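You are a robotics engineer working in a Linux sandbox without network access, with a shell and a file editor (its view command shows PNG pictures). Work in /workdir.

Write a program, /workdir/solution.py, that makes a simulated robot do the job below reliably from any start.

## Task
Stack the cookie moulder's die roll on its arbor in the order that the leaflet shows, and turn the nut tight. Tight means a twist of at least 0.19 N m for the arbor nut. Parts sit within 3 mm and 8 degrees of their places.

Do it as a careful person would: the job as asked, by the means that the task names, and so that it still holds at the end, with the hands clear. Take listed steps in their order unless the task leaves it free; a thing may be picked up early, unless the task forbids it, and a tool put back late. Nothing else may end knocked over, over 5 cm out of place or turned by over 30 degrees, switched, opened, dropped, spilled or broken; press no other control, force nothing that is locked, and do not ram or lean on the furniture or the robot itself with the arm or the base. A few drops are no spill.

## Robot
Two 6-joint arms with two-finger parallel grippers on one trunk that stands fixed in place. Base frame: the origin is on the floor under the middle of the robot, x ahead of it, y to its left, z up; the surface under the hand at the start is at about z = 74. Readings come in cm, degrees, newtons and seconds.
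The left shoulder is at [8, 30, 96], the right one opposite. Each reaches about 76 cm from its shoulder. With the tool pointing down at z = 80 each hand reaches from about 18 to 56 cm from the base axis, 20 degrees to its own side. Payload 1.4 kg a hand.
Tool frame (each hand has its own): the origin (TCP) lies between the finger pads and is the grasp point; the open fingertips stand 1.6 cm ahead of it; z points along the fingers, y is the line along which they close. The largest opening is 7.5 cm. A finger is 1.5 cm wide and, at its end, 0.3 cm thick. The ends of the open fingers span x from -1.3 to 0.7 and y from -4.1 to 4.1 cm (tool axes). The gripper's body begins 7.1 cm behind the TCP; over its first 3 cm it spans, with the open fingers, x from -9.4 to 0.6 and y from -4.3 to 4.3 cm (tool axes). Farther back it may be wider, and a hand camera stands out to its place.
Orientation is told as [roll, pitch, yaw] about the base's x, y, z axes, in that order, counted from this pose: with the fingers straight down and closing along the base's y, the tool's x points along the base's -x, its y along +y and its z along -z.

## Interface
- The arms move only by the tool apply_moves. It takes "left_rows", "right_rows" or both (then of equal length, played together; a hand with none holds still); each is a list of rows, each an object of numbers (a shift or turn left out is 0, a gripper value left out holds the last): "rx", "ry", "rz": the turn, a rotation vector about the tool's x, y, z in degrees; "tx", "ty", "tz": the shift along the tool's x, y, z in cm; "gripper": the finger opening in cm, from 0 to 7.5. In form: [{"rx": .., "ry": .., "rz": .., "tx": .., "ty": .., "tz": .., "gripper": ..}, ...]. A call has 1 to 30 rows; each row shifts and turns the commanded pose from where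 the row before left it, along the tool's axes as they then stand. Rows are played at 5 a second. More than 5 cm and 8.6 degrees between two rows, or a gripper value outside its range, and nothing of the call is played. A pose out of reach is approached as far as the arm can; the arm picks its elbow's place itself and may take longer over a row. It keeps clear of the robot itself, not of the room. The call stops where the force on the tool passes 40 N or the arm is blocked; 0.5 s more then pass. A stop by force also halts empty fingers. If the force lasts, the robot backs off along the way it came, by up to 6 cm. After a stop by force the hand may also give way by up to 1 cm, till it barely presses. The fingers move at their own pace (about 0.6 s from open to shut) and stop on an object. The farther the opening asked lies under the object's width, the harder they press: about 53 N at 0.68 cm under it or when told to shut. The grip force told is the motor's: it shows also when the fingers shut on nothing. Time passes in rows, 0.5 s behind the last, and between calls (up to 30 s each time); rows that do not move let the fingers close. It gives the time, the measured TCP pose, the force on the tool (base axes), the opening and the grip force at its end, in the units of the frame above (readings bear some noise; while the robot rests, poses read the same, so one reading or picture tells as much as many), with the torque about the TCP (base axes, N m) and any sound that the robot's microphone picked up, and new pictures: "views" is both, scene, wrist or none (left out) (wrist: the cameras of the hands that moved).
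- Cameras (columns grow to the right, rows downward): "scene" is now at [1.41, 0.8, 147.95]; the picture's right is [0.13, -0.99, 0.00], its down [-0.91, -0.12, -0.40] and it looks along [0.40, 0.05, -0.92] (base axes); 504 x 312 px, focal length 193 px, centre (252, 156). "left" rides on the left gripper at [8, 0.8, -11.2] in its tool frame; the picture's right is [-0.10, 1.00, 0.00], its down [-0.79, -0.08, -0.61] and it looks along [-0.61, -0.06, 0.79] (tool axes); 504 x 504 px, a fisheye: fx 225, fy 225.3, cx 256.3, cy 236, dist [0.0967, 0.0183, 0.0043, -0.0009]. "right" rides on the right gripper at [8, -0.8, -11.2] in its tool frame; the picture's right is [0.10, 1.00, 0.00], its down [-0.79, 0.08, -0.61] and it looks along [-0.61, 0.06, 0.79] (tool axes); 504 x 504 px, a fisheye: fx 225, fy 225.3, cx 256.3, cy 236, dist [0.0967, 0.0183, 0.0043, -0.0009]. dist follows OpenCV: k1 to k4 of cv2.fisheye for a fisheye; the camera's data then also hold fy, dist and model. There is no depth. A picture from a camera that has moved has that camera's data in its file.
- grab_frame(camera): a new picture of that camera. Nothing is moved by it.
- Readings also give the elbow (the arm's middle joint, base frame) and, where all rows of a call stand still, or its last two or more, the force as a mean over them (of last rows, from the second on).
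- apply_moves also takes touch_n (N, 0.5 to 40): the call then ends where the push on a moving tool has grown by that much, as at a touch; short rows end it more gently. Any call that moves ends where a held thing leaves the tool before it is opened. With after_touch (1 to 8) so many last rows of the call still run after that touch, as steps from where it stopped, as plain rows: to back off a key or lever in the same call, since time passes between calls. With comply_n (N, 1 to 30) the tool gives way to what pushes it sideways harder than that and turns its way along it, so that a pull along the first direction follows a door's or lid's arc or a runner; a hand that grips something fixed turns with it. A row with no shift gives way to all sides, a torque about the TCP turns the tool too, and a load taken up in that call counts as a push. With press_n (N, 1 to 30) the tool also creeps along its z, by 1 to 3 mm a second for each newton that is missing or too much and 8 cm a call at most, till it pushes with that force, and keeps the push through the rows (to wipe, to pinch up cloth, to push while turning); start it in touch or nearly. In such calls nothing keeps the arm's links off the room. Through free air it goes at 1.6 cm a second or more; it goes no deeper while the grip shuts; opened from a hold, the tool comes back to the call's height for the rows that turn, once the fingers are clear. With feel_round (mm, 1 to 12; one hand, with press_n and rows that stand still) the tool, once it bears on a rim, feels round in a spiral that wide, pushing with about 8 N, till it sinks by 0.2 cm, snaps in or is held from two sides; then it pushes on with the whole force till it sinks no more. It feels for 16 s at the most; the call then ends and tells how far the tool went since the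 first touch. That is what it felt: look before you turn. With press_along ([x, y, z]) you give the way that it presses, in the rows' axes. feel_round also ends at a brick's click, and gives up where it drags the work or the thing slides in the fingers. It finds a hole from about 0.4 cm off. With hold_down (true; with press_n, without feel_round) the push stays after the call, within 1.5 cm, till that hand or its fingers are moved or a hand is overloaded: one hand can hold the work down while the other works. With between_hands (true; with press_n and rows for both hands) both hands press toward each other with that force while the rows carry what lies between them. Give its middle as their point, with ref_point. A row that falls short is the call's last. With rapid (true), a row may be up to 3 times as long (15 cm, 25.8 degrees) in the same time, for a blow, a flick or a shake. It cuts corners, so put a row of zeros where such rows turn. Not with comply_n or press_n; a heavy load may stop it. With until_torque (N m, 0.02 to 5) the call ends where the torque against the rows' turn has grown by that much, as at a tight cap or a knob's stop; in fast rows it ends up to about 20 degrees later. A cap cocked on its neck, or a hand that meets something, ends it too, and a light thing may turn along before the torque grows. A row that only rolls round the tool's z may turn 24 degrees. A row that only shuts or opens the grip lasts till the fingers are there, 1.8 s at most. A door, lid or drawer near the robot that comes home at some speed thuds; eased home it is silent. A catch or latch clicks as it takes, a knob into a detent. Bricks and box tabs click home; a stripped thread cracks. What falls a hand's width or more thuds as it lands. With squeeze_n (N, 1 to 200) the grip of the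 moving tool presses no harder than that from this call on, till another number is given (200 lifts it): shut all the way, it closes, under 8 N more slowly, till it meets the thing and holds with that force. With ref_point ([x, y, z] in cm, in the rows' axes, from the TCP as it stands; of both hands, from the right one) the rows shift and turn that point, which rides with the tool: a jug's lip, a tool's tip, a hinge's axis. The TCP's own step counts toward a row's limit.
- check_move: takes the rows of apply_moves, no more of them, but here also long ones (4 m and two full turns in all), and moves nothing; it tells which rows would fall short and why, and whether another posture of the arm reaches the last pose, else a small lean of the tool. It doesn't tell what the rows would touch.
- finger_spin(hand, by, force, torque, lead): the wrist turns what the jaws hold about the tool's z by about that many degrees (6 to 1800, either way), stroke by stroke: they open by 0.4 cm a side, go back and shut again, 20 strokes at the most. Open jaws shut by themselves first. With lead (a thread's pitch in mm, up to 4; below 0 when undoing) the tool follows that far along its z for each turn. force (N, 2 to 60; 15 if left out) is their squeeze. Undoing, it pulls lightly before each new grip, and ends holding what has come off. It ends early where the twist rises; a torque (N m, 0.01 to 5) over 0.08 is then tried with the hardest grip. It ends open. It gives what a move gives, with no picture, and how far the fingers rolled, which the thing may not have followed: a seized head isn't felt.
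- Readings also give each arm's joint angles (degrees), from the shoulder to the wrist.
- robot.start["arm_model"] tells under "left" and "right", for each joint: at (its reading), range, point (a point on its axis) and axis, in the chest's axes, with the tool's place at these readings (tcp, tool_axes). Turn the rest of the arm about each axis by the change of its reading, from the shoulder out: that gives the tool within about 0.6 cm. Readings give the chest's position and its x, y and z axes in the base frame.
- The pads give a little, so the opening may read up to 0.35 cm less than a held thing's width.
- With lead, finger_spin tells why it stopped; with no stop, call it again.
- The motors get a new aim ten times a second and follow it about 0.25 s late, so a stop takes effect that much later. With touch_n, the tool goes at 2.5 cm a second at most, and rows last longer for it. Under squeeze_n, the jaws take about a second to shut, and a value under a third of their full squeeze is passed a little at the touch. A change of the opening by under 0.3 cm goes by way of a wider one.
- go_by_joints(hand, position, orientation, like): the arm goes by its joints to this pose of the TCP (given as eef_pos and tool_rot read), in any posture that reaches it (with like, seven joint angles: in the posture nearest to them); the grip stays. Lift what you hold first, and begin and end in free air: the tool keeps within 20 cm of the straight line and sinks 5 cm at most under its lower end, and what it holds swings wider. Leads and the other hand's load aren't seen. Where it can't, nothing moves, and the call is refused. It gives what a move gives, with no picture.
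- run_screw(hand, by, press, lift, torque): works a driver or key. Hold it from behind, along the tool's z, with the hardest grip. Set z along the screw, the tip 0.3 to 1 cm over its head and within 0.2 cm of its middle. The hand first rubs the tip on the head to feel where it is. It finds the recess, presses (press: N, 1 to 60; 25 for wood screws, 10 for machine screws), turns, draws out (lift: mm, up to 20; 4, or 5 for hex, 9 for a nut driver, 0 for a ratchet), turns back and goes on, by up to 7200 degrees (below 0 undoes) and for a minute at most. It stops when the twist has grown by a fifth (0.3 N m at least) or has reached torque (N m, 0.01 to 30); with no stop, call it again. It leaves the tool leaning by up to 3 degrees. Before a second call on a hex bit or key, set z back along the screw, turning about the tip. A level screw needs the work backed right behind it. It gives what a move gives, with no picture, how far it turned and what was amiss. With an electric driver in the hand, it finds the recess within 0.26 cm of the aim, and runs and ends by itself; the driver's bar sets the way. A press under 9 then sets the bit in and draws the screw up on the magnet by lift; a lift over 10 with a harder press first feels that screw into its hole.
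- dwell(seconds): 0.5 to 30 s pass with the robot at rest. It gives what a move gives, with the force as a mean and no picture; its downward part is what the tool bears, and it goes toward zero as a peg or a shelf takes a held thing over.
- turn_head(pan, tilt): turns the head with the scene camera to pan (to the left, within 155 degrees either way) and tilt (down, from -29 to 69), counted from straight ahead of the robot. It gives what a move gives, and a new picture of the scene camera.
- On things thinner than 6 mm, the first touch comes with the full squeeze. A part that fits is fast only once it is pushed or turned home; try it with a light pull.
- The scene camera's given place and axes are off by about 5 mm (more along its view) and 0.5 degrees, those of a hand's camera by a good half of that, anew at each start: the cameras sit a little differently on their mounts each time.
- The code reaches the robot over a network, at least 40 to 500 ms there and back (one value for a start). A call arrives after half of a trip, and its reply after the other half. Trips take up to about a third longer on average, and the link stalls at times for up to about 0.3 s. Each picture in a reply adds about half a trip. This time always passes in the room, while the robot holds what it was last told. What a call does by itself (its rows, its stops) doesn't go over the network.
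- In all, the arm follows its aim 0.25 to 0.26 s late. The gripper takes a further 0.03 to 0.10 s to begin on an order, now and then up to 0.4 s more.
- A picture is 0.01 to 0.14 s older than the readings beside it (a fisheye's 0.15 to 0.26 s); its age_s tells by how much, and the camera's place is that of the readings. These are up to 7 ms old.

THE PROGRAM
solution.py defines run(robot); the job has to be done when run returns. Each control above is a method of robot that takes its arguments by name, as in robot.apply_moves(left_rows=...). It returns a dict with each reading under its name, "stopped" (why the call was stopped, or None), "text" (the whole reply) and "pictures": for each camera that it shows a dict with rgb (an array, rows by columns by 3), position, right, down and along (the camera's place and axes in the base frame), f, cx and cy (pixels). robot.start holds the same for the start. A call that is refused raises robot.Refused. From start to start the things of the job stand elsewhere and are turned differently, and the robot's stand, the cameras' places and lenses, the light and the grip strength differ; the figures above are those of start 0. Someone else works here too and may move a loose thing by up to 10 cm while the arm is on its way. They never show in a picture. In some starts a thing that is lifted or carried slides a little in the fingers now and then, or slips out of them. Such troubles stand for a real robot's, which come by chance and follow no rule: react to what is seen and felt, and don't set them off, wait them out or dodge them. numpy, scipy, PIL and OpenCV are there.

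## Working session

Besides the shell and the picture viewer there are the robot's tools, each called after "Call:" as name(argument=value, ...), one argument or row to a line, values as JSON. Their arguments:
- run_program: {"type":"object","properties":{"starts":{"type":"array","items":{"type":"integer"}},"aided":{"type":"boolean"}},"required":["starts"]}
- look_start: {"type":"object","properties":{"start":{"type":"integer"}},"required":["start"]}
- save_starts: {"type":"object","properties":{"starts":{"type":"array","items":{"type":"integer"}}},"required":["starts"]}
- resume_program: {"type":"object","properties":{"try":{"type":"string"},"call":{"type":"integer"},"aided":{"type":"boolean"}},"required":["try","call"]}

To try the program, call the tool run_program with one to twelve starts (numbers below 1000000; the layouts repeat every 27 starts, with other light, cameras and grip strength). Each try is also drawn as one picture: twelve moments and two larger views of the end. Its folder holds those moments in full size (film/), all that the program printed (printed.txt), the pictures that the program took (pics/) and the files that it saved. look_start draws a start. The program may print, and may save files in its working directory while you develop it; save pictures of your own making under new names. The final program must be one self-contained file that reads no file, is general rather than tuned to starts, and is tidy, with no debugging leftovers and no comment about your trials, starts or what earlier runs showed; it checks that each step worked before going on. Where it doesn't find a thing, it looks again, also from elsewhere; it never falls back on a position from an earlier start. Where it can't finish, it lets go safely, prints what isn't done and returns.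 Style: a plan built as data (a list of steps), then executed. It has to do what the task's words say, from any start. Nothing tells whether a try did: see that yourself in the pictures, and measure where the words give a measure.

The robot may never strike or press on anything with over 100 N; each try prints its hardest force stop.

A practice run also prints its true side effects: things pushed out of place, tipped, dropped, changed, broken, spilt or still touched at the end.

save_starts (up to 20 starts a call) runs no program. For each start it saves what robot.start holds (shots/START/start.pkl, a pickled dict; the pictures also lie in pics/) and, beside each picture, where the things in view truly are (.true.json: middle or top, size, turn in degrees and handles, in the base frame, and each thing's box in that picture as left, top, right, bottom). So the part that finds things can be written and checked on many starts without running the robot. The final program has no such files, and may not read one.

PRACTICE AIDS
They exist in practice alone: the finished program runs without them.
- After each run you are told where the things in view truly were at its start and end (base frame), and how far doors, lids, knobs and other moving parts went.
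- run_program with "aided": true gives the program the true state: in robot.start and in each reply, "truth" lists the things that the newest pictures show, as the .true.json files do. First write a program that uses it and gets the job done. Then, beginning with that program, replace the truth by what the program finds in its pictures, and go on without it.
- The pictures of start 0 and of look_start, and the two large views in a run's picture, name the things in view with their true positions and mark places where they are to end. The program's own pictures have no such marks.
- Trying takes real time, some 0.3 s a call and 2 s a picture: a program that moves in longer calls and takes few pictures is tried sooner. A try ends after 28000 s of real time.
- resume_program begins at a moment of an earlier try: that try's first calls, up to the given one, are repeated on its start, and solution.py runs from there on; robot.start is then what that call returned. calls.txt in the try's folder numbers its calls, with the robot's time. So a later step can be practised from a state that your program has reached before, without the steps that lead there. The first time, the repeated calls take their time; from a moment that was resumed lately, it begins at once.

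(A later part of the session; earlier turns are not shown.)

Call:
run_program(
  starts=[811,813,815,817,819,821,823,825,827,829,831,833],
  aided=false,
)

```text
start 811: the program ran to its end; ended at 686 s after 329 calls; force stops 0; side effects: none; picture: runs/031_start811/film.png
truly, at the start (base frame, cm): drive gear middle [36.9, 5.5, 74.8], turned -56.0 degrees; spacer middle [26.2, 3.5, 74.6], turned 146.0 degrees; blue die ring middle [57.6, 24.4, 75.5], turned 99.0 degrees; spacer middle [50.9, -9.2, 74.6], turned 36.0 degrees; white die ring middle [31.6, 14.8, 75.5], turned -174.0 degrees; spacer middle [34.5, -17.0, 74.6], turned -76.0 degrees; green die ring middle [41.6, 16.8, 75.5], turned 64.0 degrees; end collar middle [33.1, -5.3, 74.7], turned -86.0 degrees; arbor nut middle [27.9, -14.0, 75.0], turned -111.0 degrees; jam cookie middle [38.7, 36.1, 75.8], turned -78.0 degrees; jam cookie middle [44.8, 36.1, 75.8], turned -39.0 degrees; striped cookie middle [32.1, 36.1, 75.9], turned 115.0 degrees; striped cookie middle [51.4, 36.2, 75.9], turned 71.0 degrees; cocoa cookie middle [38.6, 43.2, 75.8], turned -169.0 degrees; cocoa cookie middle [45.2, 43.3, 75.8], turned 31.0 degrees; cocoa cookie middle [31.9, 43.1, 75.8], turned -147.0 degrees
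truly, at the end (base frame, cm): drive gear middle [47.0, 1.0, 77.0], turned -30.0 degrees; blue die ring middle [47.0, 1.0, 80.5], turned 90.0 degrees; spacer middle [47.0, 1.0, 86.8], turned 48.0 degrees; white die ring middle [47.0, 1.0, 84.7], turned -149.0 degrees; spacer middle [47.0, 1.0, 82.6], turned -67.0 degrees; green die ring middle [47.0, 1.0, 88.9], turned 88.0 degrees; end collar middle [46.9, 1.0, 91.1], turned -72.0 degrees; arbor nut middle [47.0, 1.0, 92.9], turned -90.0 degrees; cocoa cookie middle [31.9, 43.1, 75.8], turned -147.0 degrees; cocoa cookie middle [31.9, 50.1, 75.8], turned 87.0 degrees; striped cookie middle [32.1, 36.1, 75.9], turned 115.0 degrees; cocoa cookie middle [38.6, 43.2, 75.8], turned -169.0 degrees; jam cookie middle [38.5, 50.2, 75.8], turned 31.0 degrees; stop pin middle [51.0, 58.2, 84.8], turned 180.0 degrees; jam cookie middle [38.7, 36.1, 75.8], turned -78.0 degrees; cocoa cookie middle [45.2, 43.3, 75.8], turned 31.0 degrees
put on the part of panel 8: the right arm was stopped: stopped in row 10 (right hand): the held thing left the tool; the commanded pose is now the measured one
The die roll is stacked and its nut is tight.

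start 813: the program ran to its end; ended at 679 s after 293 calls; force stops 0; side effects: none; picture: runs/031_start813/film.png
truly, at the start (base frame, cm): drive gear middle [32.2, 29.1, 74.8], turned -90.0 degrees; spacer middle [26.4, -2.0, 74.6], turned -4.0 degrees; blue die ring middle [50.3, 15.1, 75.5], turned 26.0 degrees; spacer middle [48.5, -6.2, 74.6], turned 127.0 degrees; white die ring middle [30.6, 14.5, 75.5], turned 35.0 degrees; spacer middle [52.9, -15.4, 74.6], turned -104.0 degrees; green die ring middle [40.6, 14.7, 75.5], turned 141.0 degrees; end collar middle [30.9, -14.6, 74.7], turned 66.0 degrees; arbor nut middle [38.0, -1.2, 75.0], turned 76.0 degrees; jam cookie middle [38.7, 41.1, 75.8], turned -78.0 degrees; jam cookie middle [44.8, 41.1, 75.8], turned -39.0 degrees; striped cookie middle [32.1, 41.1, 75.9], turned 115.0 degrees; striped cookie middle [51.4, 41.2, 75.9], turned 71.0 degrees; cocoa cookie middle [38.6, 48.2, 75.8], turned -169.0 degrees; cocoa cookie middle [45.2, 48.3, 75.8], turned 31.0 degrees; cookie board middle [45.0, 48.2, 74.5], turned -90.0 degrees
truly, at the end (base frame, cm): drive gear middle [47.0, 6.0, 77.0], turned -90.0 degrees; blue die ring middle [47.0, 6.0, 80.5], turned 30.0 degrees; white die ring middle [47.0, 6.0, 84.7], turned 30.0 degrees; spacer middle [47.0, 6.0, 86.8], turned -79.0 degrees; green die ring middle [47.0, 6.0, 88.9], turned 151.0 degrees; end collar middle [47.1, 6.0, 91.1], turned 101.0 degrees; arbor nut middle [47.0, 6.0, 92.9], turned 82.0 degrees; striped cookie middle [32.1, 41.1, 75.9], turned 115.0 degrees; cocoa cookie middle [31.9, 48.1, 75.8], turned -147.0 degrees; jam cookie middle [38.7, 41.1, 75.8], turned -78.0 degrees; cocoa cookie middle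 [31.9, 55.1, 75.8], turned 87.0 degrees; cocoa cookie middle [38.6, 48.2, 75.8], turned -169.0 degrees; jam cookie middle [38.5, 55.2, 75.8], turned 31.0 degrees; jam cookie middle [44.8, 41.1, 75.8], turned -39.0 degrees; cocoa cookie middle [45.2, 48.3, 75.8], turned 31.0 degrees; stop pin middle [51.0, 63.2, 84.8], turned 180.0 degrees
The die roll is stacked and its nut is tight.

start 815: the program ran to its end; ended at 779 s after 377 calls; force stops 0; side effects: none; picture: runs/031_start815/film.png
truly, at the start (base frame, cm): drive gear middle [42.3, 0.5, 74.8], turned 145.0 degrees; spacer middle [34.4, -14.2, 74.6], turned 170.0 degrees; blue die ring middle [51.4, 15.9, 75.5], turned 150.0 degrees; spacer middle [43.4, 22.3, 74.6], turned -74.0 degrees; white die ring middle [37.7, 13.7, 75.5], turned 174.0 degrees; spacer middle [57.9, -18.9, 74.6], turned -88.0 degrees; green die ring middle [33.5, 2.3, 75.5], turned 110.0 degrees; end collar middle [44.1, -9.3, 74.7], turned 180.0 degrees; arbor nut middle [59.2, -3.9, 75.0], turned 117.0 degrees; striped cookie middle [37.1, 36.1, 75.9], turned 115.0 degrees; jam cookie middle [43.7, 36.1, 75.8], turned -78.0 degrees; jam cookie middle [49.8, 36.1, 75.8], turned -39.0 degrees; cocoa cookie middle [36.9, 43.1, 75.8], turned -147.0 degrees; cocoa cookie middle [43.6, 43.2, 75.8], turned -169.0 degrees; cocoa cookie middle [50.2, 43.3, 75.8], turned 31.0 degrees; striped cookie middle [56.4, 36.2, 75.9], turned 71.0 degrees
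truly, at the end (base frame, cm): drive gear middle [52.0, 1.0, 77.0], turned -150.0 degrees; spacer middle [52.0, 1.0, 82.6], turned -167.0 degrees; blue die ring middle [52.0, 1.0, 80.5], turned 90.0 degrees; spacer middle [51.9, 1.0, 86.8], turned -94.0 degrees; white die ring middle [52.0, 1.0, 84.7], turned 153.0 degrees; spacer middle [52.0, 1.0, 78.4], turned -68.0 degrees; green die ring middle [52.0, 1.0, 88.9], turned 152.0 degrees; end collar middle [52.0, 1.0, 91.1], turned -166.0 degrees; arbor nut middle [52.0, 1.0, 92.9], turned -155.0 degrees; cocoa cookie middle [36.9, 43.1, 75.8], turned -147.0 degrees; cocoa cookie middle [36.9, 50.1, 75.8], turned 87.0 degrees; striped cookie middle [37.1, 36.1, 75.9], turned 115.0 degrees; cocoa cookie middle [43.6, 43.2, 75.8], turned -169.0 degrees; jam cookie middle [43.5, 50.2, 75.8], turned 31.0 degrees; jam cookie middle [43.7, 36.1, 75.8], turned -78.0 degrees; stop pin middle [56.0, 58.2, 84.8], turned 180.0 degrees
put on the part of panel 2: a pose is out of the left arm's reach
put on the part of panel 4: the blue die ring is not where it was
The die roll is stacked and its nut is tight.

start 817: the program ran to its end; ended at 727 s after 327 calls; force stops 0; side effects: none; picture: runs/031_start817/film.png
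truly, at the start (base frame, cm): drive gear middle [39.2, 12.1, 74.8], turned 98.0 degrees; spacer middle [43.2, -14.6, 74.6], turned -178.0 degrees; blue die ring middle [33.1, -4.6, 75.5], turned 40.0 degrees; spacer middle [35.4, -21.6, 74.6], turned -67.0 degrees; white die ring middle [51.5, 14.6, 75.5], turned 116.0 degrees; spacer middle [55.8, -25.8, 74.6], turned 98.0 degrees; green die ring middle [38.7, 20.9, 75.5], turned -175.0 degrees; end collar middle [46.7, -21.4, 74.7], turned -105.0 degrees; arbor nut middle [27.7, -14.3, 75.0], turned -7.0 degrees; jam cookie middle [38.7, 31.1, 75.8], turned -78.0 degrees; jam cookie middle [44.8, 31.1, 75.8], turned -39.0 degrees; striped cookie middle [32.1, 31.1, 75.9], turned 115.0 degrees; cocoa cookie middle [38.6, 38.2, 75.8], turned -169.0 degrees; cocoa cookie middle [45.2, 38.3, 75.8], turned 31.0 degrees; cookie board middle [45.0, 38.2, 74.5], turned -90.0 degrees; cocoa cookie middle [31.9, 38.1, 75.8], turned -147.0 degrees
truly, at the end (base frame, cm): drive gear middle [47.0, -4.0, 77.0], turned 90.0 degrees; spacer middle [47.0, -4.0, 86.8], turned -129.0 degrees; blue die ring middle [47.0, -4.0, 80.5], turned 30.0 degrees; spacer middle [47.0, -4.0, 82.6], turned -71.0 degrees; white die ring middle [47.0, -4.0, 84.7], turned 90.0 degrees; spacer middle [47.0, -4.0, 78.4], turned 128.0 degrees; green die ring middle [47.0, -4.0, 88.9], turned 150.0 degrees; end collar middle [46.9, -4.0, 91.1], turned -83.0 degrees; arbor nut middle [47.0, -4.0, 92.9], turned -42.0 degrees; cocoa cookie middle [31.9, 45.1, 75.8], turned 87.0 degrees; cocoa cookie middle [31.9, 38.1, 75.8], turned -147.0 degrees; stop pin middle [51.0, 53.2, 84.8], turned 180.0 degrees; jam cookie middle [38.5, 45.2, 75.8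], turned 31.0 degrees; cocoa cookie middle [38.6, 38.2, 75.8], turned -169.0 degrees; striped cookie middle [32.1, 31.1, 75.9], turned 115.0 degrees; jam cookie middle [38.7, 31.1, 75.8], turned -78.0 degrees
put on the part of panel 4: the right arm was stopped: stopped in row 6 (right hand): the held thing left the tool; the commanded pose is now the measured one
The die roll is stacked and its nut is tight.

start 819: the program ran to its end; ended at 567 s after 284 calls; force stops 1, the hardest at 40 N; side effects: none; picture: runs/031_start819/film.png
truly, at the start (base frame, cm): drive gear middle [29.6, -4.5, 74.8], turned 101.0 degrees; spacer middle [36.7, -13.6, 74.6], turned 139.0 degrees; blue die ring middle [29.2, 21.6, 75.5], turned -6.0 degrees; spacer middle [49.5, 13.3, 74.6], turned 102.0 degrees; white die ring middle [44.3, 25.9, 75.5], turned 26.0 degrees; spacer middle [49.7, -6.3, 74.6], turned 174.0 degrees; green die ring middle [30.2, 7.1, 75.5], turned -18.0 degrees; end collar middle [42.0, -4.0, 74.7], turned 117.0 degrees; arbor nut middle [37.7, 11.0, 75.0], turned 161.0 degrees; jam cookie middle [38.7, 41.1, 75.8], turned -78.0 degrees; jam cookie middle [44.8, 41.1, 75.8], turned -39.0 degrees; striped cookie middle [32.1, 41.1, 75.9], turned 115.0 degrees; striped cookie middle [51.4, 41.2, 75.9], turned 71.0 degrees; cocoa cookie middle [38.6, 48.2, 75.8], turned -169.0 degrees; cocoa cookie middle [45.2, 48.3, 75.8], turned 31.0 degrees; cookie board middle [45.0, 48.2, 74.5], turned -90.0 degrees
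truly, at the end (base frame, cm): drive gear middle [47.0, 6.0, 77.0], turned 150.0 degrees; blue die ring middle [47.0, 6.0, 80.5], turned 30.0 degrees; white die ring middle [47.0, 6.0, 84.7], turned 27.0 degrees; green die ring middle [47.0, 6.0, 88.9], turned 29.0 degrees; end collar middle [47.0, 6.0, 91.1], turned 123.0 degrees; arbor nut middle [47.0, 6.0, 92.9], turned 161.0 degrees; striped cookie middle [32.1, 41.1, 75.9], turned 115.0 degrees; cocoa cookie middle [31.9, 48.1, 75.8], turned -147.0 degrees; jam cookie middle [38.7, 41.1, 75.8], turned -78.0 degrees; cocoa cookie middle [38.6, 48.2, 75.8], turned -169.0 degrees; cocoa cookie middle [31.9, 55.1, 75.8], turned 87.0 degrees; jam cookie middle [38.5, 55.2, 75.8], turned 31.0 degrees; jam cookie middle [44.8, 41.1, 75.8], turned -39.0 degrees; cocoa cookie middle [45.2, 48.3, 75.8], turned 31.0 degrees; stop pin middle [51.0, 63.2, 84.8], turned 180.0 degrees; cookie board middle [45.0, 48.2, 74.5], turned -90.0 degrees
put on the part of panel 10: the left arm was stopped: stopped in row 13 (left hand): the force on the tool passed its limit at 40 N (the readings are from after the stop); the commanded pose is now the measured one
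The die roll is stacked and its nut is tight.

start 821: the program ran to its end; ended at 669 s after 325 calls; force stops 0; side effects: none; picture: runs/031_start821/film.png
truly, at the start (base frame, cm): drive gear middle [38.2, 3.7, 74.8], turned 120.0 degrees; spacer middle [63.2, -23.5, 74.6], turned 180.0 degrees; blue die ring middle [44.3, 13.8, 75.5], turned -180.0 degrees; spacer middle [44.8, -21.4, 74.6], turned -53.0 degrees; white die ring middle [49.7, 1.1, 75.5], turned 20.0 degrees; spacer middle [52.2, -23.0, 74.6], turned -130.0 degrees; green die ring middle [47.9, -11.1, 75.5], turned -109.0 degrees; end collar middle [38.6, -9.6, 74.7], turned -55.0 degrees; arbor nut middle [51.7, -29.7, 75.0], turned 162.0 degrees; cocoa cookie middle [41.9, 33.1, 75.8], turned -147.0 degrees; striped cookie middle [42.1, 26.1, 75.9], turned 115.0 degrees; cocoa cookie middle [48.6, 33.2, 75.8], turned -169.0 degrees; jam cookie middle [48.7, 26.1, 75.8], turned -78.0 degrees; cocoa cookie middle [41.9, 40.1, 75.8], turned 87.0 degrees; jam cookie middle [48.5, 40.2, 75.8], turned 31.0 degrees; jam cookie middle [54.8, 26.1, 75.8], turned -39.0 degrees
truly, at the end (base frame, cm): drive gear middle [57.0, -9.0, 77.0], turned 90.0 degrees; spacer middle [57.0, -9.0, 78.4], turned -161.0 degrees; blue die ring middle [57.0, -9.0, 80.5], turned 149.0 degrees; spacer middle [56.9, -9.0, 82.6], turned -44.0 degrees; white die ring middle [57.0, -9.0, 84.7], turned 29.0 degrees; spacer middle [56.9, -9.0, 86.8], turned -179.0 degrees; green die ring middle [57.0, -9.0, 88.9], turned -87.0 degrees; end collar middle [57.0, -8.9, 91.1], turned -46.0 degrees; arbor nut middle [57.0, -9.0, 92.9], turned -173.0 degrees; cocoa cookie middle [41.9,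 40.1, 75.8], turned 87.0 degrees; cocoa cookie middle [41.9, 33.1, 75.8], turned -147.0 degrees; jam cookie middle [48.5, 40.2, 75.8], turned 31.0 degrees; striped cookie middle [42.1, 26.1, 75.9], turned 115.0 degrees; stop pin middle [61.0, 48.2, 84.8], turned 180.0 degrees; cocoa cookie middle [48.6, 33.2, 75.8], turned -169.0 degrees; jam cookie middle [55.2, 40.4, 75.8], turned -73.0 degrees
The die roll is stacked and its nut is tight.

start 823: the program ran to its end; ended at 575 s after 288 calls; force stops 0; side effects: none; picture: runs/031_start823/film.png
truly, at the start (base frame, cm): drive gear middle [29.6, 30.0, 74.8], turned 124.0 degrees; spacer middle [49.8, 0.7, 74.6], turned 2.0 degrees; blue die ring middle [51.4, 34.7, 75.5], turned -71.0 degrees; spacer middle [34.9, 2.7, 74.6], turned 20.0 degrees; white die ring middle [45.2, 22.5, 75.5], turned 52.0 degrees; spacer middle [35.9, 10.4, 74.6], turned -95.0 degrees; green die ring middle [40.1, 37.2, 75.5], turned 112.0 degrees; end collar middle [51.0, -6.8, 74.7], turned -173.0 degrees; arbor nut middle [37.3, 27.1, 75.0], turned -166.0 degrees; jam cookie middle [38.7, 46.1, 75.8], turned -78.0 degrees; jam cookie middle [44.8, 46.1, 75.8], turned -39.0 degrees; striped cookie middle [32.1, 46.1, 75.9], turned 115.0 degrees; striped cookie middle [51.4, 46.2, 75.9], turned 71.0 degrees; cocoa cookie middle [38.6, 53.2, 75.8], turned -169.0 degrees; cocoa cookie middle [45.2, 53.3, 75.8], turned 31.0 degrees; striped cookie middle [58.1, 46.2, 75.9], turned 136.0 degrees
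truly, at the end (base frame, cm): drive gear middle [47.0, 11.0, 77.0], turned 150.0 degrees; blue die ring middle [47.0, 11.0, 80.5], turned -90.0 degrees; white die ring middle [47.0, 11.0, 84.7], turned 89.0 degrees; green die ring middle [47.0, 11.0, 88.9], turned 92.0 degrees; end collar middle [47.1, 11.0, 91.1], turned -159.0 degrees; arbor nut middle [47.0, 11.0, 92.9], turned 174.0 degrees; striped cookie middle [32.1, 46.1, 75.9], turned 115.0 degrees; cocoa cookie middle [31.9, 53.1, 75.8], turned -147.0 degrees; jam cookie middle [38.7, 46.1, 75.8], turned -78.0 degrees; cocoa cookie middle [38.6, 53.2, 75.8], turned -169.0 degrees; cocoa cookie middle [31.9, 60.1, 75.8], turned 87.0 degrees; jam cookie middle [44.8, 46.1, 75.8], turned -39.0 degrees; jam cookie middle [38.5, 60.2, 75.8], turned 31.0 degrees; cocoa cookie middle [45.2, 53.3, 75.8], turned 31.0 degrees; cookie board middle [45.0, 53.2, 74.5], turned -90.0 degrees; stop pin middle [51.0, 68.2, 84.8], turned 180.0 degrees
The die roll is stacked and its nut is tight.

start 825: the program ran to its end; ended at 651 s after 330 calls; force stops 0; side effects: none; picture: runs/031_start825/film.png
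truly, at the start (base frame, cm): drive gear middle [32.2, 18.8, 74.8], turned -22.0 degrees; spacer middle [32.1, -13.7, 74.6], turned -70.0 degrees; blue die ring middle [52.8, 14.2, 75.5], turned 140.0 degrees; spacer middle [44.6, -11.0, 74.6], turned -115.0 degrees; white die ring middle [36.3, 7.9, 75.5], turned -15.0 degrees; spacer middle [37.4, -3.8, 74.6], turned 22.0 degrees; green die ring middle [41.7, 22.3, 75.5], turned 49.0 degrees; end collar middle [29.6, -2.8, 74.7], turned -77.0 degrees; arbor nut middle [28.9, -22.2, 75.0], turned 103.0 degrees; jam cookie middle [38.7, 36.1, 75.8], turned -78.0 degrees; jam cookie middle [44.8, 36.1, 75.8], turned -39.0 degrees; striped cookie middle [32.1, 36.1, 75.9], turned 115.0 degrees; striped cookie middle [51.4, 36.2, 75.9], turned 71.0 degrees; cocoa cookie middle [38.6, 43.2, 75.8], turned -169.0 degrees; cocoa cookie middle [45.2, 43.3, 75.8], turned 31.0 degrees; cocoa cookie middle [31.9, 43.1, 75.8], turned -147.0 degrees
truly, at the end (base frame, cm): drive gear middle [47.0, 1.0, 77.0], turned -31.0 degrees; blue die ring middle [47.0, 1.0, 80.5], turned 150.0 degrees; spacer middle [47.0, 1.0, 86.8], turned -105.0 degrees; white die ring middle [47.0, 1.0, 84.7], turned -30.0 degrees; green die ring middle [47.0, 1.0, 88.9], turned 30.0 degrees; end collar middle [47.1, 1.0, 91.1], turned -52.0 degrees; arbor nut middle [47.0, 1.0, 92.9], turned 131.0 degrees; cocoa cookie middle [31.9, 43.1, 75.8], turned -147.0 degrees; cocoa cookie middle [31.9, 50.1, 75.8], turned 87.0 degrees; striped cookie middle [32.1, 36.1, 75.9], turned 115.0 degrees; cocoa cookie middle [38.6, 43.2, 75.8], turned -169.0 degrees; jam cookie middle [38.5, 50.2, 75.8], turned 31.0 degrees; stop pin middle [51.0, 58.2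, 84.8], turned 180.0 degrees; jam cookie middle [38.7, 36.1, 75.8], turned -78.0 degrees; cocoa cookie middle [45.2, 43.3, 75.8], turned 31.0 degrees; jam cookie middle [45.2, 50.4, 75.8], turned -73.0 degrees
put on the part of panel 7: the fingers missed the spacer
put on the part of panel 7: the spacer is not where it was
The die roll is stacked and its nut is tight.

start 827: the program ran to its end; ended at 707 s after 317 calls; force stops 0; side effects: none; picture: runs/031_start827/film.png
truly, at the start (base frame, cm): drive gear middle [36.2, 17.3, 74.8], turned 24.0 degrees; spacer middle [42.8, -8.2, 74.6], turned -146.0 degrees; blue die ring middle [54.3, 31.6, 75.5], turned 152.0 degrees; spacer middle [54.3, 13.7, 74.6], turned 102.0 degrees; white die ring middle [31.8, 7.4, 75.5], turned 118.0 degrees; spacer middle [32.2, -4.4, 74.6], turned -82.0 degrees; green die ring middle [34.3, 26.3, 75.5], turned 83.0 degrees; end collar middle [52.3, -9.4, 74.7], turned 33.0 degrees; arbor nut middle [31.2, -11.2, 75.0], turned -3.0 degrees; jam cookie middle [38.7, 41.1, 75.8], turned -78.0 degrees; jam cookie middle [44.8, 41.1, 75.8], turned -39.0 degrees; striped cookie middle [32.1, 41.1, 75.9], turned 115.0 degrees; striped cookie middle [51.4, 41.2, 75.9], turned 71.0 degrees; cocoa cookie middle [38.6, 48.2, 75.8], turned -169.0 degrees; cocoa cookie middle [45.2, 48.3, 75.8], turned 31.0 degrees; cocoa cookie middle [31.9, 48.1, 75.8], turned -147.0 degrees
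truly, at the end (base frame, cm): drive gear middle [47.0, 6.0, 77.0], turned 30.0 degrees; blue die ring middle [47.0, 6.0, 80.5], turned 90.0 degrees; white die ring middle [47.0, 6.0, 84.7], turned 149.0 degrees; green die ring middle [47.0, 6.0, 88.9], turned 87.0 degrees; end collar middle [47.0, 6.0, 91.1], turned 43.0 degrees; arbor nut middle [47.0, 6.0, 92.9], turned 26.0 degrees; striped cookie middle [32.1, 41.1, 75.9], turned 115.0 degrees; cocoa cookie middle [31.9, 48.1, 75.8], turned -147.0 degrees; cocoa cookie middle [31.9, 55.1, 75.8], turned 87.0 degrees; jam cookie middle [38.7, 41.1, 75.8], turned -78.0 degrees; cocoa cookie middle [38.6, 48.2, 75.8], turned -169.0 degrees; jam cookie middle [38.5, 55.2, 75.8], turned 31.0 degrees; jam cookie middle [44.8, 41.1, 75.8], turned -39.0 degrees; cocoa cookie middle [45.2, 48.3, 75.8], turned 31.0 degrees; stop pin middle [51.0, 63.2, 84.8], turned 180.0 degrees; cookie board middle [45.0, 48.2, 74.5], turned -90.0 degrees
put on the part of panel 5: the spacer is not where it was
The die roll is stacked and its nut is tight.

start 829: the program ran to its end; ended at 594 s after 302 calls; force stops 0; side effects: none; picture: runs/031_start829/film.png
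truly, at the start (base frame, cm): drive gear middle [30.7, 16.1, 74.8], turned 20.0 degrees; spacer middle [39.9, -9.7, 74.6], turned 149.0 degrees; blue die ring middle [31.7, 1.3, 75.5], turned -59.0 degrees; spacer middle [42.2, 5.2, 74.6], turned 92.0 degrees; white die ring middle [39.7, 21.3, 75.5], turned -158.0 degrees; spacer middle [43.7, -19.5, 74.6], turned -127.0 degrees; green die ring middle [50.4, 10.9, 75.5], turned -68.0 degrees; end collar middle [31.4, -22.8, 74.7], turned 120.0 degrees; arbor nut middle [50.8, -24.0, 75.0], turned 139.0 degrees; jam cookie middle [38.7, 31.1, 75.8], turned -78.0 degrees; jam cookie middle [44.8, 31.1, 75.8], turned -39.0 degrees; striped cookie middle [32.1, 31.1, 75.9], turned 115.0 degrees; cocoa cookie middle [38.6, 38.2, 75.8], turned -169.0 degrees; cocoa cookie middle [45.2, 38.3, 75.8], turned 31.0 degrees; cookie board middle [45.0, 38.2, 74.5], turned -90.0 degrees; cocoa cookie middle [31.9, 38.1, 75.8], turned -147.0 degrees
truly, at the end (base frame, cm): drive gear middle [47.0, -4.0, 77.0], turned -30.0 degrees; spacer middle [47.1, -4.0, 82.6], turned 149.0 degrees; blue die ring middle [47.0, -4.0, 80.5], turned -90.0 degrees; spacer middle [47.0, -4.0, 86.8], turned 81.0 degrees; white die ring middle [47.0, -4.0, 84.7], turned -150.0 degrees; spacer middle [47.0, -4.0, 78.4], turned -108.0 degrees; green die ring middle [47.0, -4.0, 88.9], turned -28.0 degrees; end collar middle [46.9, -4.0, 91.1], turned 95.0 degrees; arbor nut middle [47.0, -4.0, 92.9], turned 163.0 degrees; cocoa cookie middle [31.9, 45.1, 75.8], turned 87.0 degrees; cocoa cookie middle [31.9, 38.1, 75.8], turned -147.0 degrees; stop pin middle [51.0, 53.2, 84.8], turned 180.0 degrees; jam cookie middle [38.5, 45.2, 75.8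], turned 31.0 degrees; cocoa cookie middle [38.6, 38.2, 75.8], turned -169.0 degrees; striped cookie middle [32.1, 31.1, 75.9], turned 115.0 degrees; jam cookie middle [38.7, 31.1, 75.8], turned -78.0 degrees
The die roll is stacked and its nut is tight.

start 831: the program ran to its end; ended at 520 s after 245 calls; force stops 0; side effects: none; picture: runs/031_start831/film.png
truly, at the start (base frame, cm): drive gear middle [34.6, 14.8, 74.8], turned -84.0 degrees; spacer middle [50.2, -3.3, 74.6], turned -11.0 degrees; blue die ring middle [44.2, 16.2, 75.5], turned -103.0 degrees; spacer middle [60.9, 2.5, 74.6], turned 46.0 degrees; white die ring middle [56.5, 15.9, 75.5], turned -163.0 degrees; spacer middle [35.8, 5.9, 74.6], turned -178.0 degrees; green die ring middle [44.5, 31.2, 75.5], turned -79.0 degrees; end collar middle [32.8, 25.6, 74.7], turned 37.0 degrees; arbor nut middle [38.1, -15.9, 75.0], turned -19.0 degrees; striped cookie middle [37.1, 41.1, 75.9], turned 115.0 degrees; jam cookie middle [43.7, 41.1, 75.8], turned -78.0 degrees; jam cookie middle [49.8, 41.1, 75.8], turned -39.0 degrees; cocoa cookie middle [36.9, 48.1, 75.8], turned -147.0 degrees; cocoa cookie middle [43.6, 48.2, 75.8], turned -169.0 degrees; striped cookie middle [56.4, 41.2, 75.9], turned 71.0 degrees; cocoa cookie middle [50.2, 48.3, 75.8], turned 31.0 degrees
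truly, at the end (base frame, cm): drive gear middle [52.0, 6.0, 77.0], turned -90.0 degrees; blue die ring middle [52.0, 6.0, 80.5], turned -89.0 degrees; spacer middle [65.0, 7.1, 74.6], turned 24.0 degrees; white die ring middle [52.0, 6.0, 84.7], turned -146.0 degrees; green die ring middle [44.5, 31.2, 75.5], turned -79.0 degrees; end collar middle [32.8, 25.6, 74.7], turned 37.0 degrees; arbor nut middle [38.1, -15.9, 75.0], turned -19.0 degrees; striped cookie middle [37.1, 41.1, 75.9], turned 115.0 degrees; cocoa cookie middle [36.9, 48.1, 75.8], turned -147.0 degrees; cocoa cookie middle [36.9, 55.1, 75.8], turned 87.0 degrees; jam cookie middle [43.7, 41.1, 75.8], turned -78.0 degrees; cocoa cookie middle [43.6, 48.2, 75.8], turned -169.0 degrees; jam cookie middle [43.5, 55.2, 75.8], turned 31.0 degrees; jam cookie middle [49.8, 41.1, 75.8], turned -39.0 degrees; cocoa cookie middle [50.2, 48.3, 75.8], turned 31.0 degrees; cookie board middle [50.0, 48.2, 74.5], turned -90.0 degrees
free the parts that the stack would wall in: the fingers missed the spacer
free the parts that the stack would wall in: the fingers missed the spacer
free the parts that the stack would wall in: the fingers missed the spacer
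put on the part of panel 7: a pose is out of the right arm's reach
put on the part of panel 7: a pose is out of the right arm's reach
put on the part of panel 7: a pose is out of the right arm's reach
put on the part of panel 7: a pose is out of the right arm's reach
put on the part of panel 7: a pose is out of the right arm's reach
put on the part of panel 7: a pose is out of the right arm's reach
Not done: put on the part of panel 7; put on the part of panel 8; put on the part of panel 9; put on the part of panel 10; turn the nut tight; take the hands clear

start 833: the program ran to its end; ended at 636 s after 317 calls; force stops 0; side effects: none; picture: runs/031_start833/film.png
truly, at the start (base frame, cm): drive gear middle [28.9, 7.0, 74.8], turned -5.0 degrees; spacer middle [32.0, -18.9, 74.6], turned -122.0 degrees; blue die ring middle [50.7, 16.5, 75.5], turned -150.0 degrees; spacer middle [53.7, -13.7, 74.6], turned -7.0 degrees; white die ring middle [56.2, 5.6, 75.5], turned -17.0 degrees; spacer middle [40.1, 10.8, 74.6], turned -113.0 degrees; green die ring middle [34.8, 21.9, 75.5], turned 175.0 degrees; end collar middle [34.8, -5.2, 74.7], turned 0.0 degrees; arbor nut middle [46.0, -18.0, 75.0], turned -117.0 degrees; jam cookie middle [38.7, 31.1, 75.8], turned -78.0 degrees; jam cookie middle [44.8, 31.1, 75.8], turned -39.0 degrees; striped cookie middle [32.1, 31.1, 75.9], turned 115.0 degrees; cocoa cookie middle [38.6, 38.2, 75.8], turned -169.0 degrees; cocoa cookie middle [45.2, 38.3, 75.8], turned 31.0 degrees; cookie board middle [45.0, 38.2, 74.5], turned -90.0 degrees; cocoa cookie middle [31.9, 38.1, 75.8], turned -147.0 degrees
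truly, at the end (base frame, cm): drive gear middle [47.0, -4.0, 77.0], turned -30.0 degrees; spacer middle [47.0, -3.9, 82.6], turned -103.0 degrees; blue die ring middle [47.0, -4.0, 80.5], turned 150.0 degrees; spacer middle [46.9, -4.0, 78.4], turned 1.0 degrees; white die ring middle [47.0, -4.0, 84.7], turned -28.0 degrees; spacer middle [47.0, -4.0, 86.8], turned -145.0 degrees; green die ring middle [47.0, -4.0, 88.9], turned -147.0 degrees; end collar middle [47.0, -4.0, 91.1], turned 18.0 degrees; arbor nut middle [47.0, -4.0, 92.9], turned -101.0 degrees; cocoa cookie middle [31.9, 45.1, 75.8], turned 87.0 degrees; cocoa cookie middle [31.9, 38.1, 75.8], turned -147.0 degrees; stop pin middle [51.0, 53.2, 84.8], turned 180.0 degrees; jam cookie middle [38.5, 45.2, 75.8], turned 31.0 degrees; cocoa cookie middle [38.6, 38.2, 75.8], turned -169.0 degrees; striped cookie middle [32.1, 31.1, 75.9], turned 115.0 degrees; jam cookie middle [38.7, 31.1, 75.8], turned -78.0 degrees
put on the part of panel 3: the spacer is not where it was
The die roll is stacked and its nut is tight.
```

```bash
cd /workdir; cmp solution.py dev/solution_run030.py && echo same; ls src dev | head -80; wc -l src/*; ls runs/031_start831 runs/031_start831/pics | head -150; cat dev/mk.sh
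```

```text
same
dev:
base.py
cal0.pkl
cal1.pkl
calib.py
calib2.py
calib3.py
calib4.py
calib5.py
cam.py
e1.py
e2.py
ed.py
fing.py
hand.py
harness.py
held.pkl
kin.py
kin0.py
layouts.pkl
lg.py
mk.sh
picks.pkl
replay.py
resume.py
sheet.py
show.py
solution_run026.py
solution_run030.py
sum.py
t1.py
t10.py
t11.py
t12.py
t13.py
t14.py
t15.py
t16.py
t17.py
t18.py
t19.py
t2.py
t20.py
t21.py
t22.py
t23.py
t3.py
t30.py
t31.py
t32.py
t33.py
t34.py
t35.py
t36.py
t37.py
t38.py
t39.py
t4.py
t40.py
t41.py
t42.py
t43.py
t44.py
t45.py
t5.py
t50.py
t51.py
t52.py
t53.py
t54.py
t55.py
t56.py
t57.py
t58.py
t59.py
t6.py
t61.py
t62.py
t63.py
t7.py
  122 src/10_geometry.py
  364 src/20_pictures.py
   61 src/30_kinematics.py
  106 src/40_bench.py
  164 src/45_survey.py
  171 src/50_arm.py
  538 src/70_job.py
 1526 total
runs/031_start831:
calls.txt
film
film.png
pics
printed.txt
solution.py

runs/031_start831/pics:
000_left.json
000_left.png
000_right.json
000_right.png
000_scene.json
000_scene.png
009_scene.json
009_scene.png
010_scene.json
010_scene.png
014_right.json
014_right.png
018_right.json
018_right.png
021_right.json
021_right.png
033_scene.json
033_scene.png
038_right.json
038_right.png
041_right.json
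041_right.png
053_scene.json
053_scene.png
058_right.json
058_right.png
060_right.json
060_right.png
072_scene.json
072_scene.png
075_left.json
075_left.png
079_left.json
079_left.png
081_left.json
081_left.png
087_left.json
087_left.png
104_left.json
104_left.png
108_left.json
108_left.png
110_left.json
110_left.png
118_left.json
118_left.png
135_left.json
135_left.png
139_left.json
139_left.png
141_left.json
141_left.png
149_left.json
149_left.png
165_left.json
165_left.png
168_left.json
168_left.png
171_left.json
171_left.png
178_left.json
178_left.png
181_left.json
181_left.png
198_left.json
198_left.png
201_left.json
201_left.png
204_left.json
204_left.png
211_left.json
211_left.png
226_left.json
226_left.png
232_right.json
232_right.png
234_right.json
234_right.png
239_scene.json
239_scene.png
243_right.json
243_right.png
248_scene.json
248_scene.png
252_right.json
252_right.png
257_scene.json
257_scene.png
261_right.json
261_right.png
265_scene.json
265_scene.png
269_right.json
269_right.png
273_scene.json
273_scene.png
277_right.json
277_right.png
279_right.json
279_right.png
#!/bin/sh
cd /workdir; if [ -z "$1" ]; then cat src/*.py > solution.py; else cat src/*.py dev/harness.py dev/$1.py > solution.py; fi; python3 -m py_compile solution.py && rm -rf __pycache__
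```

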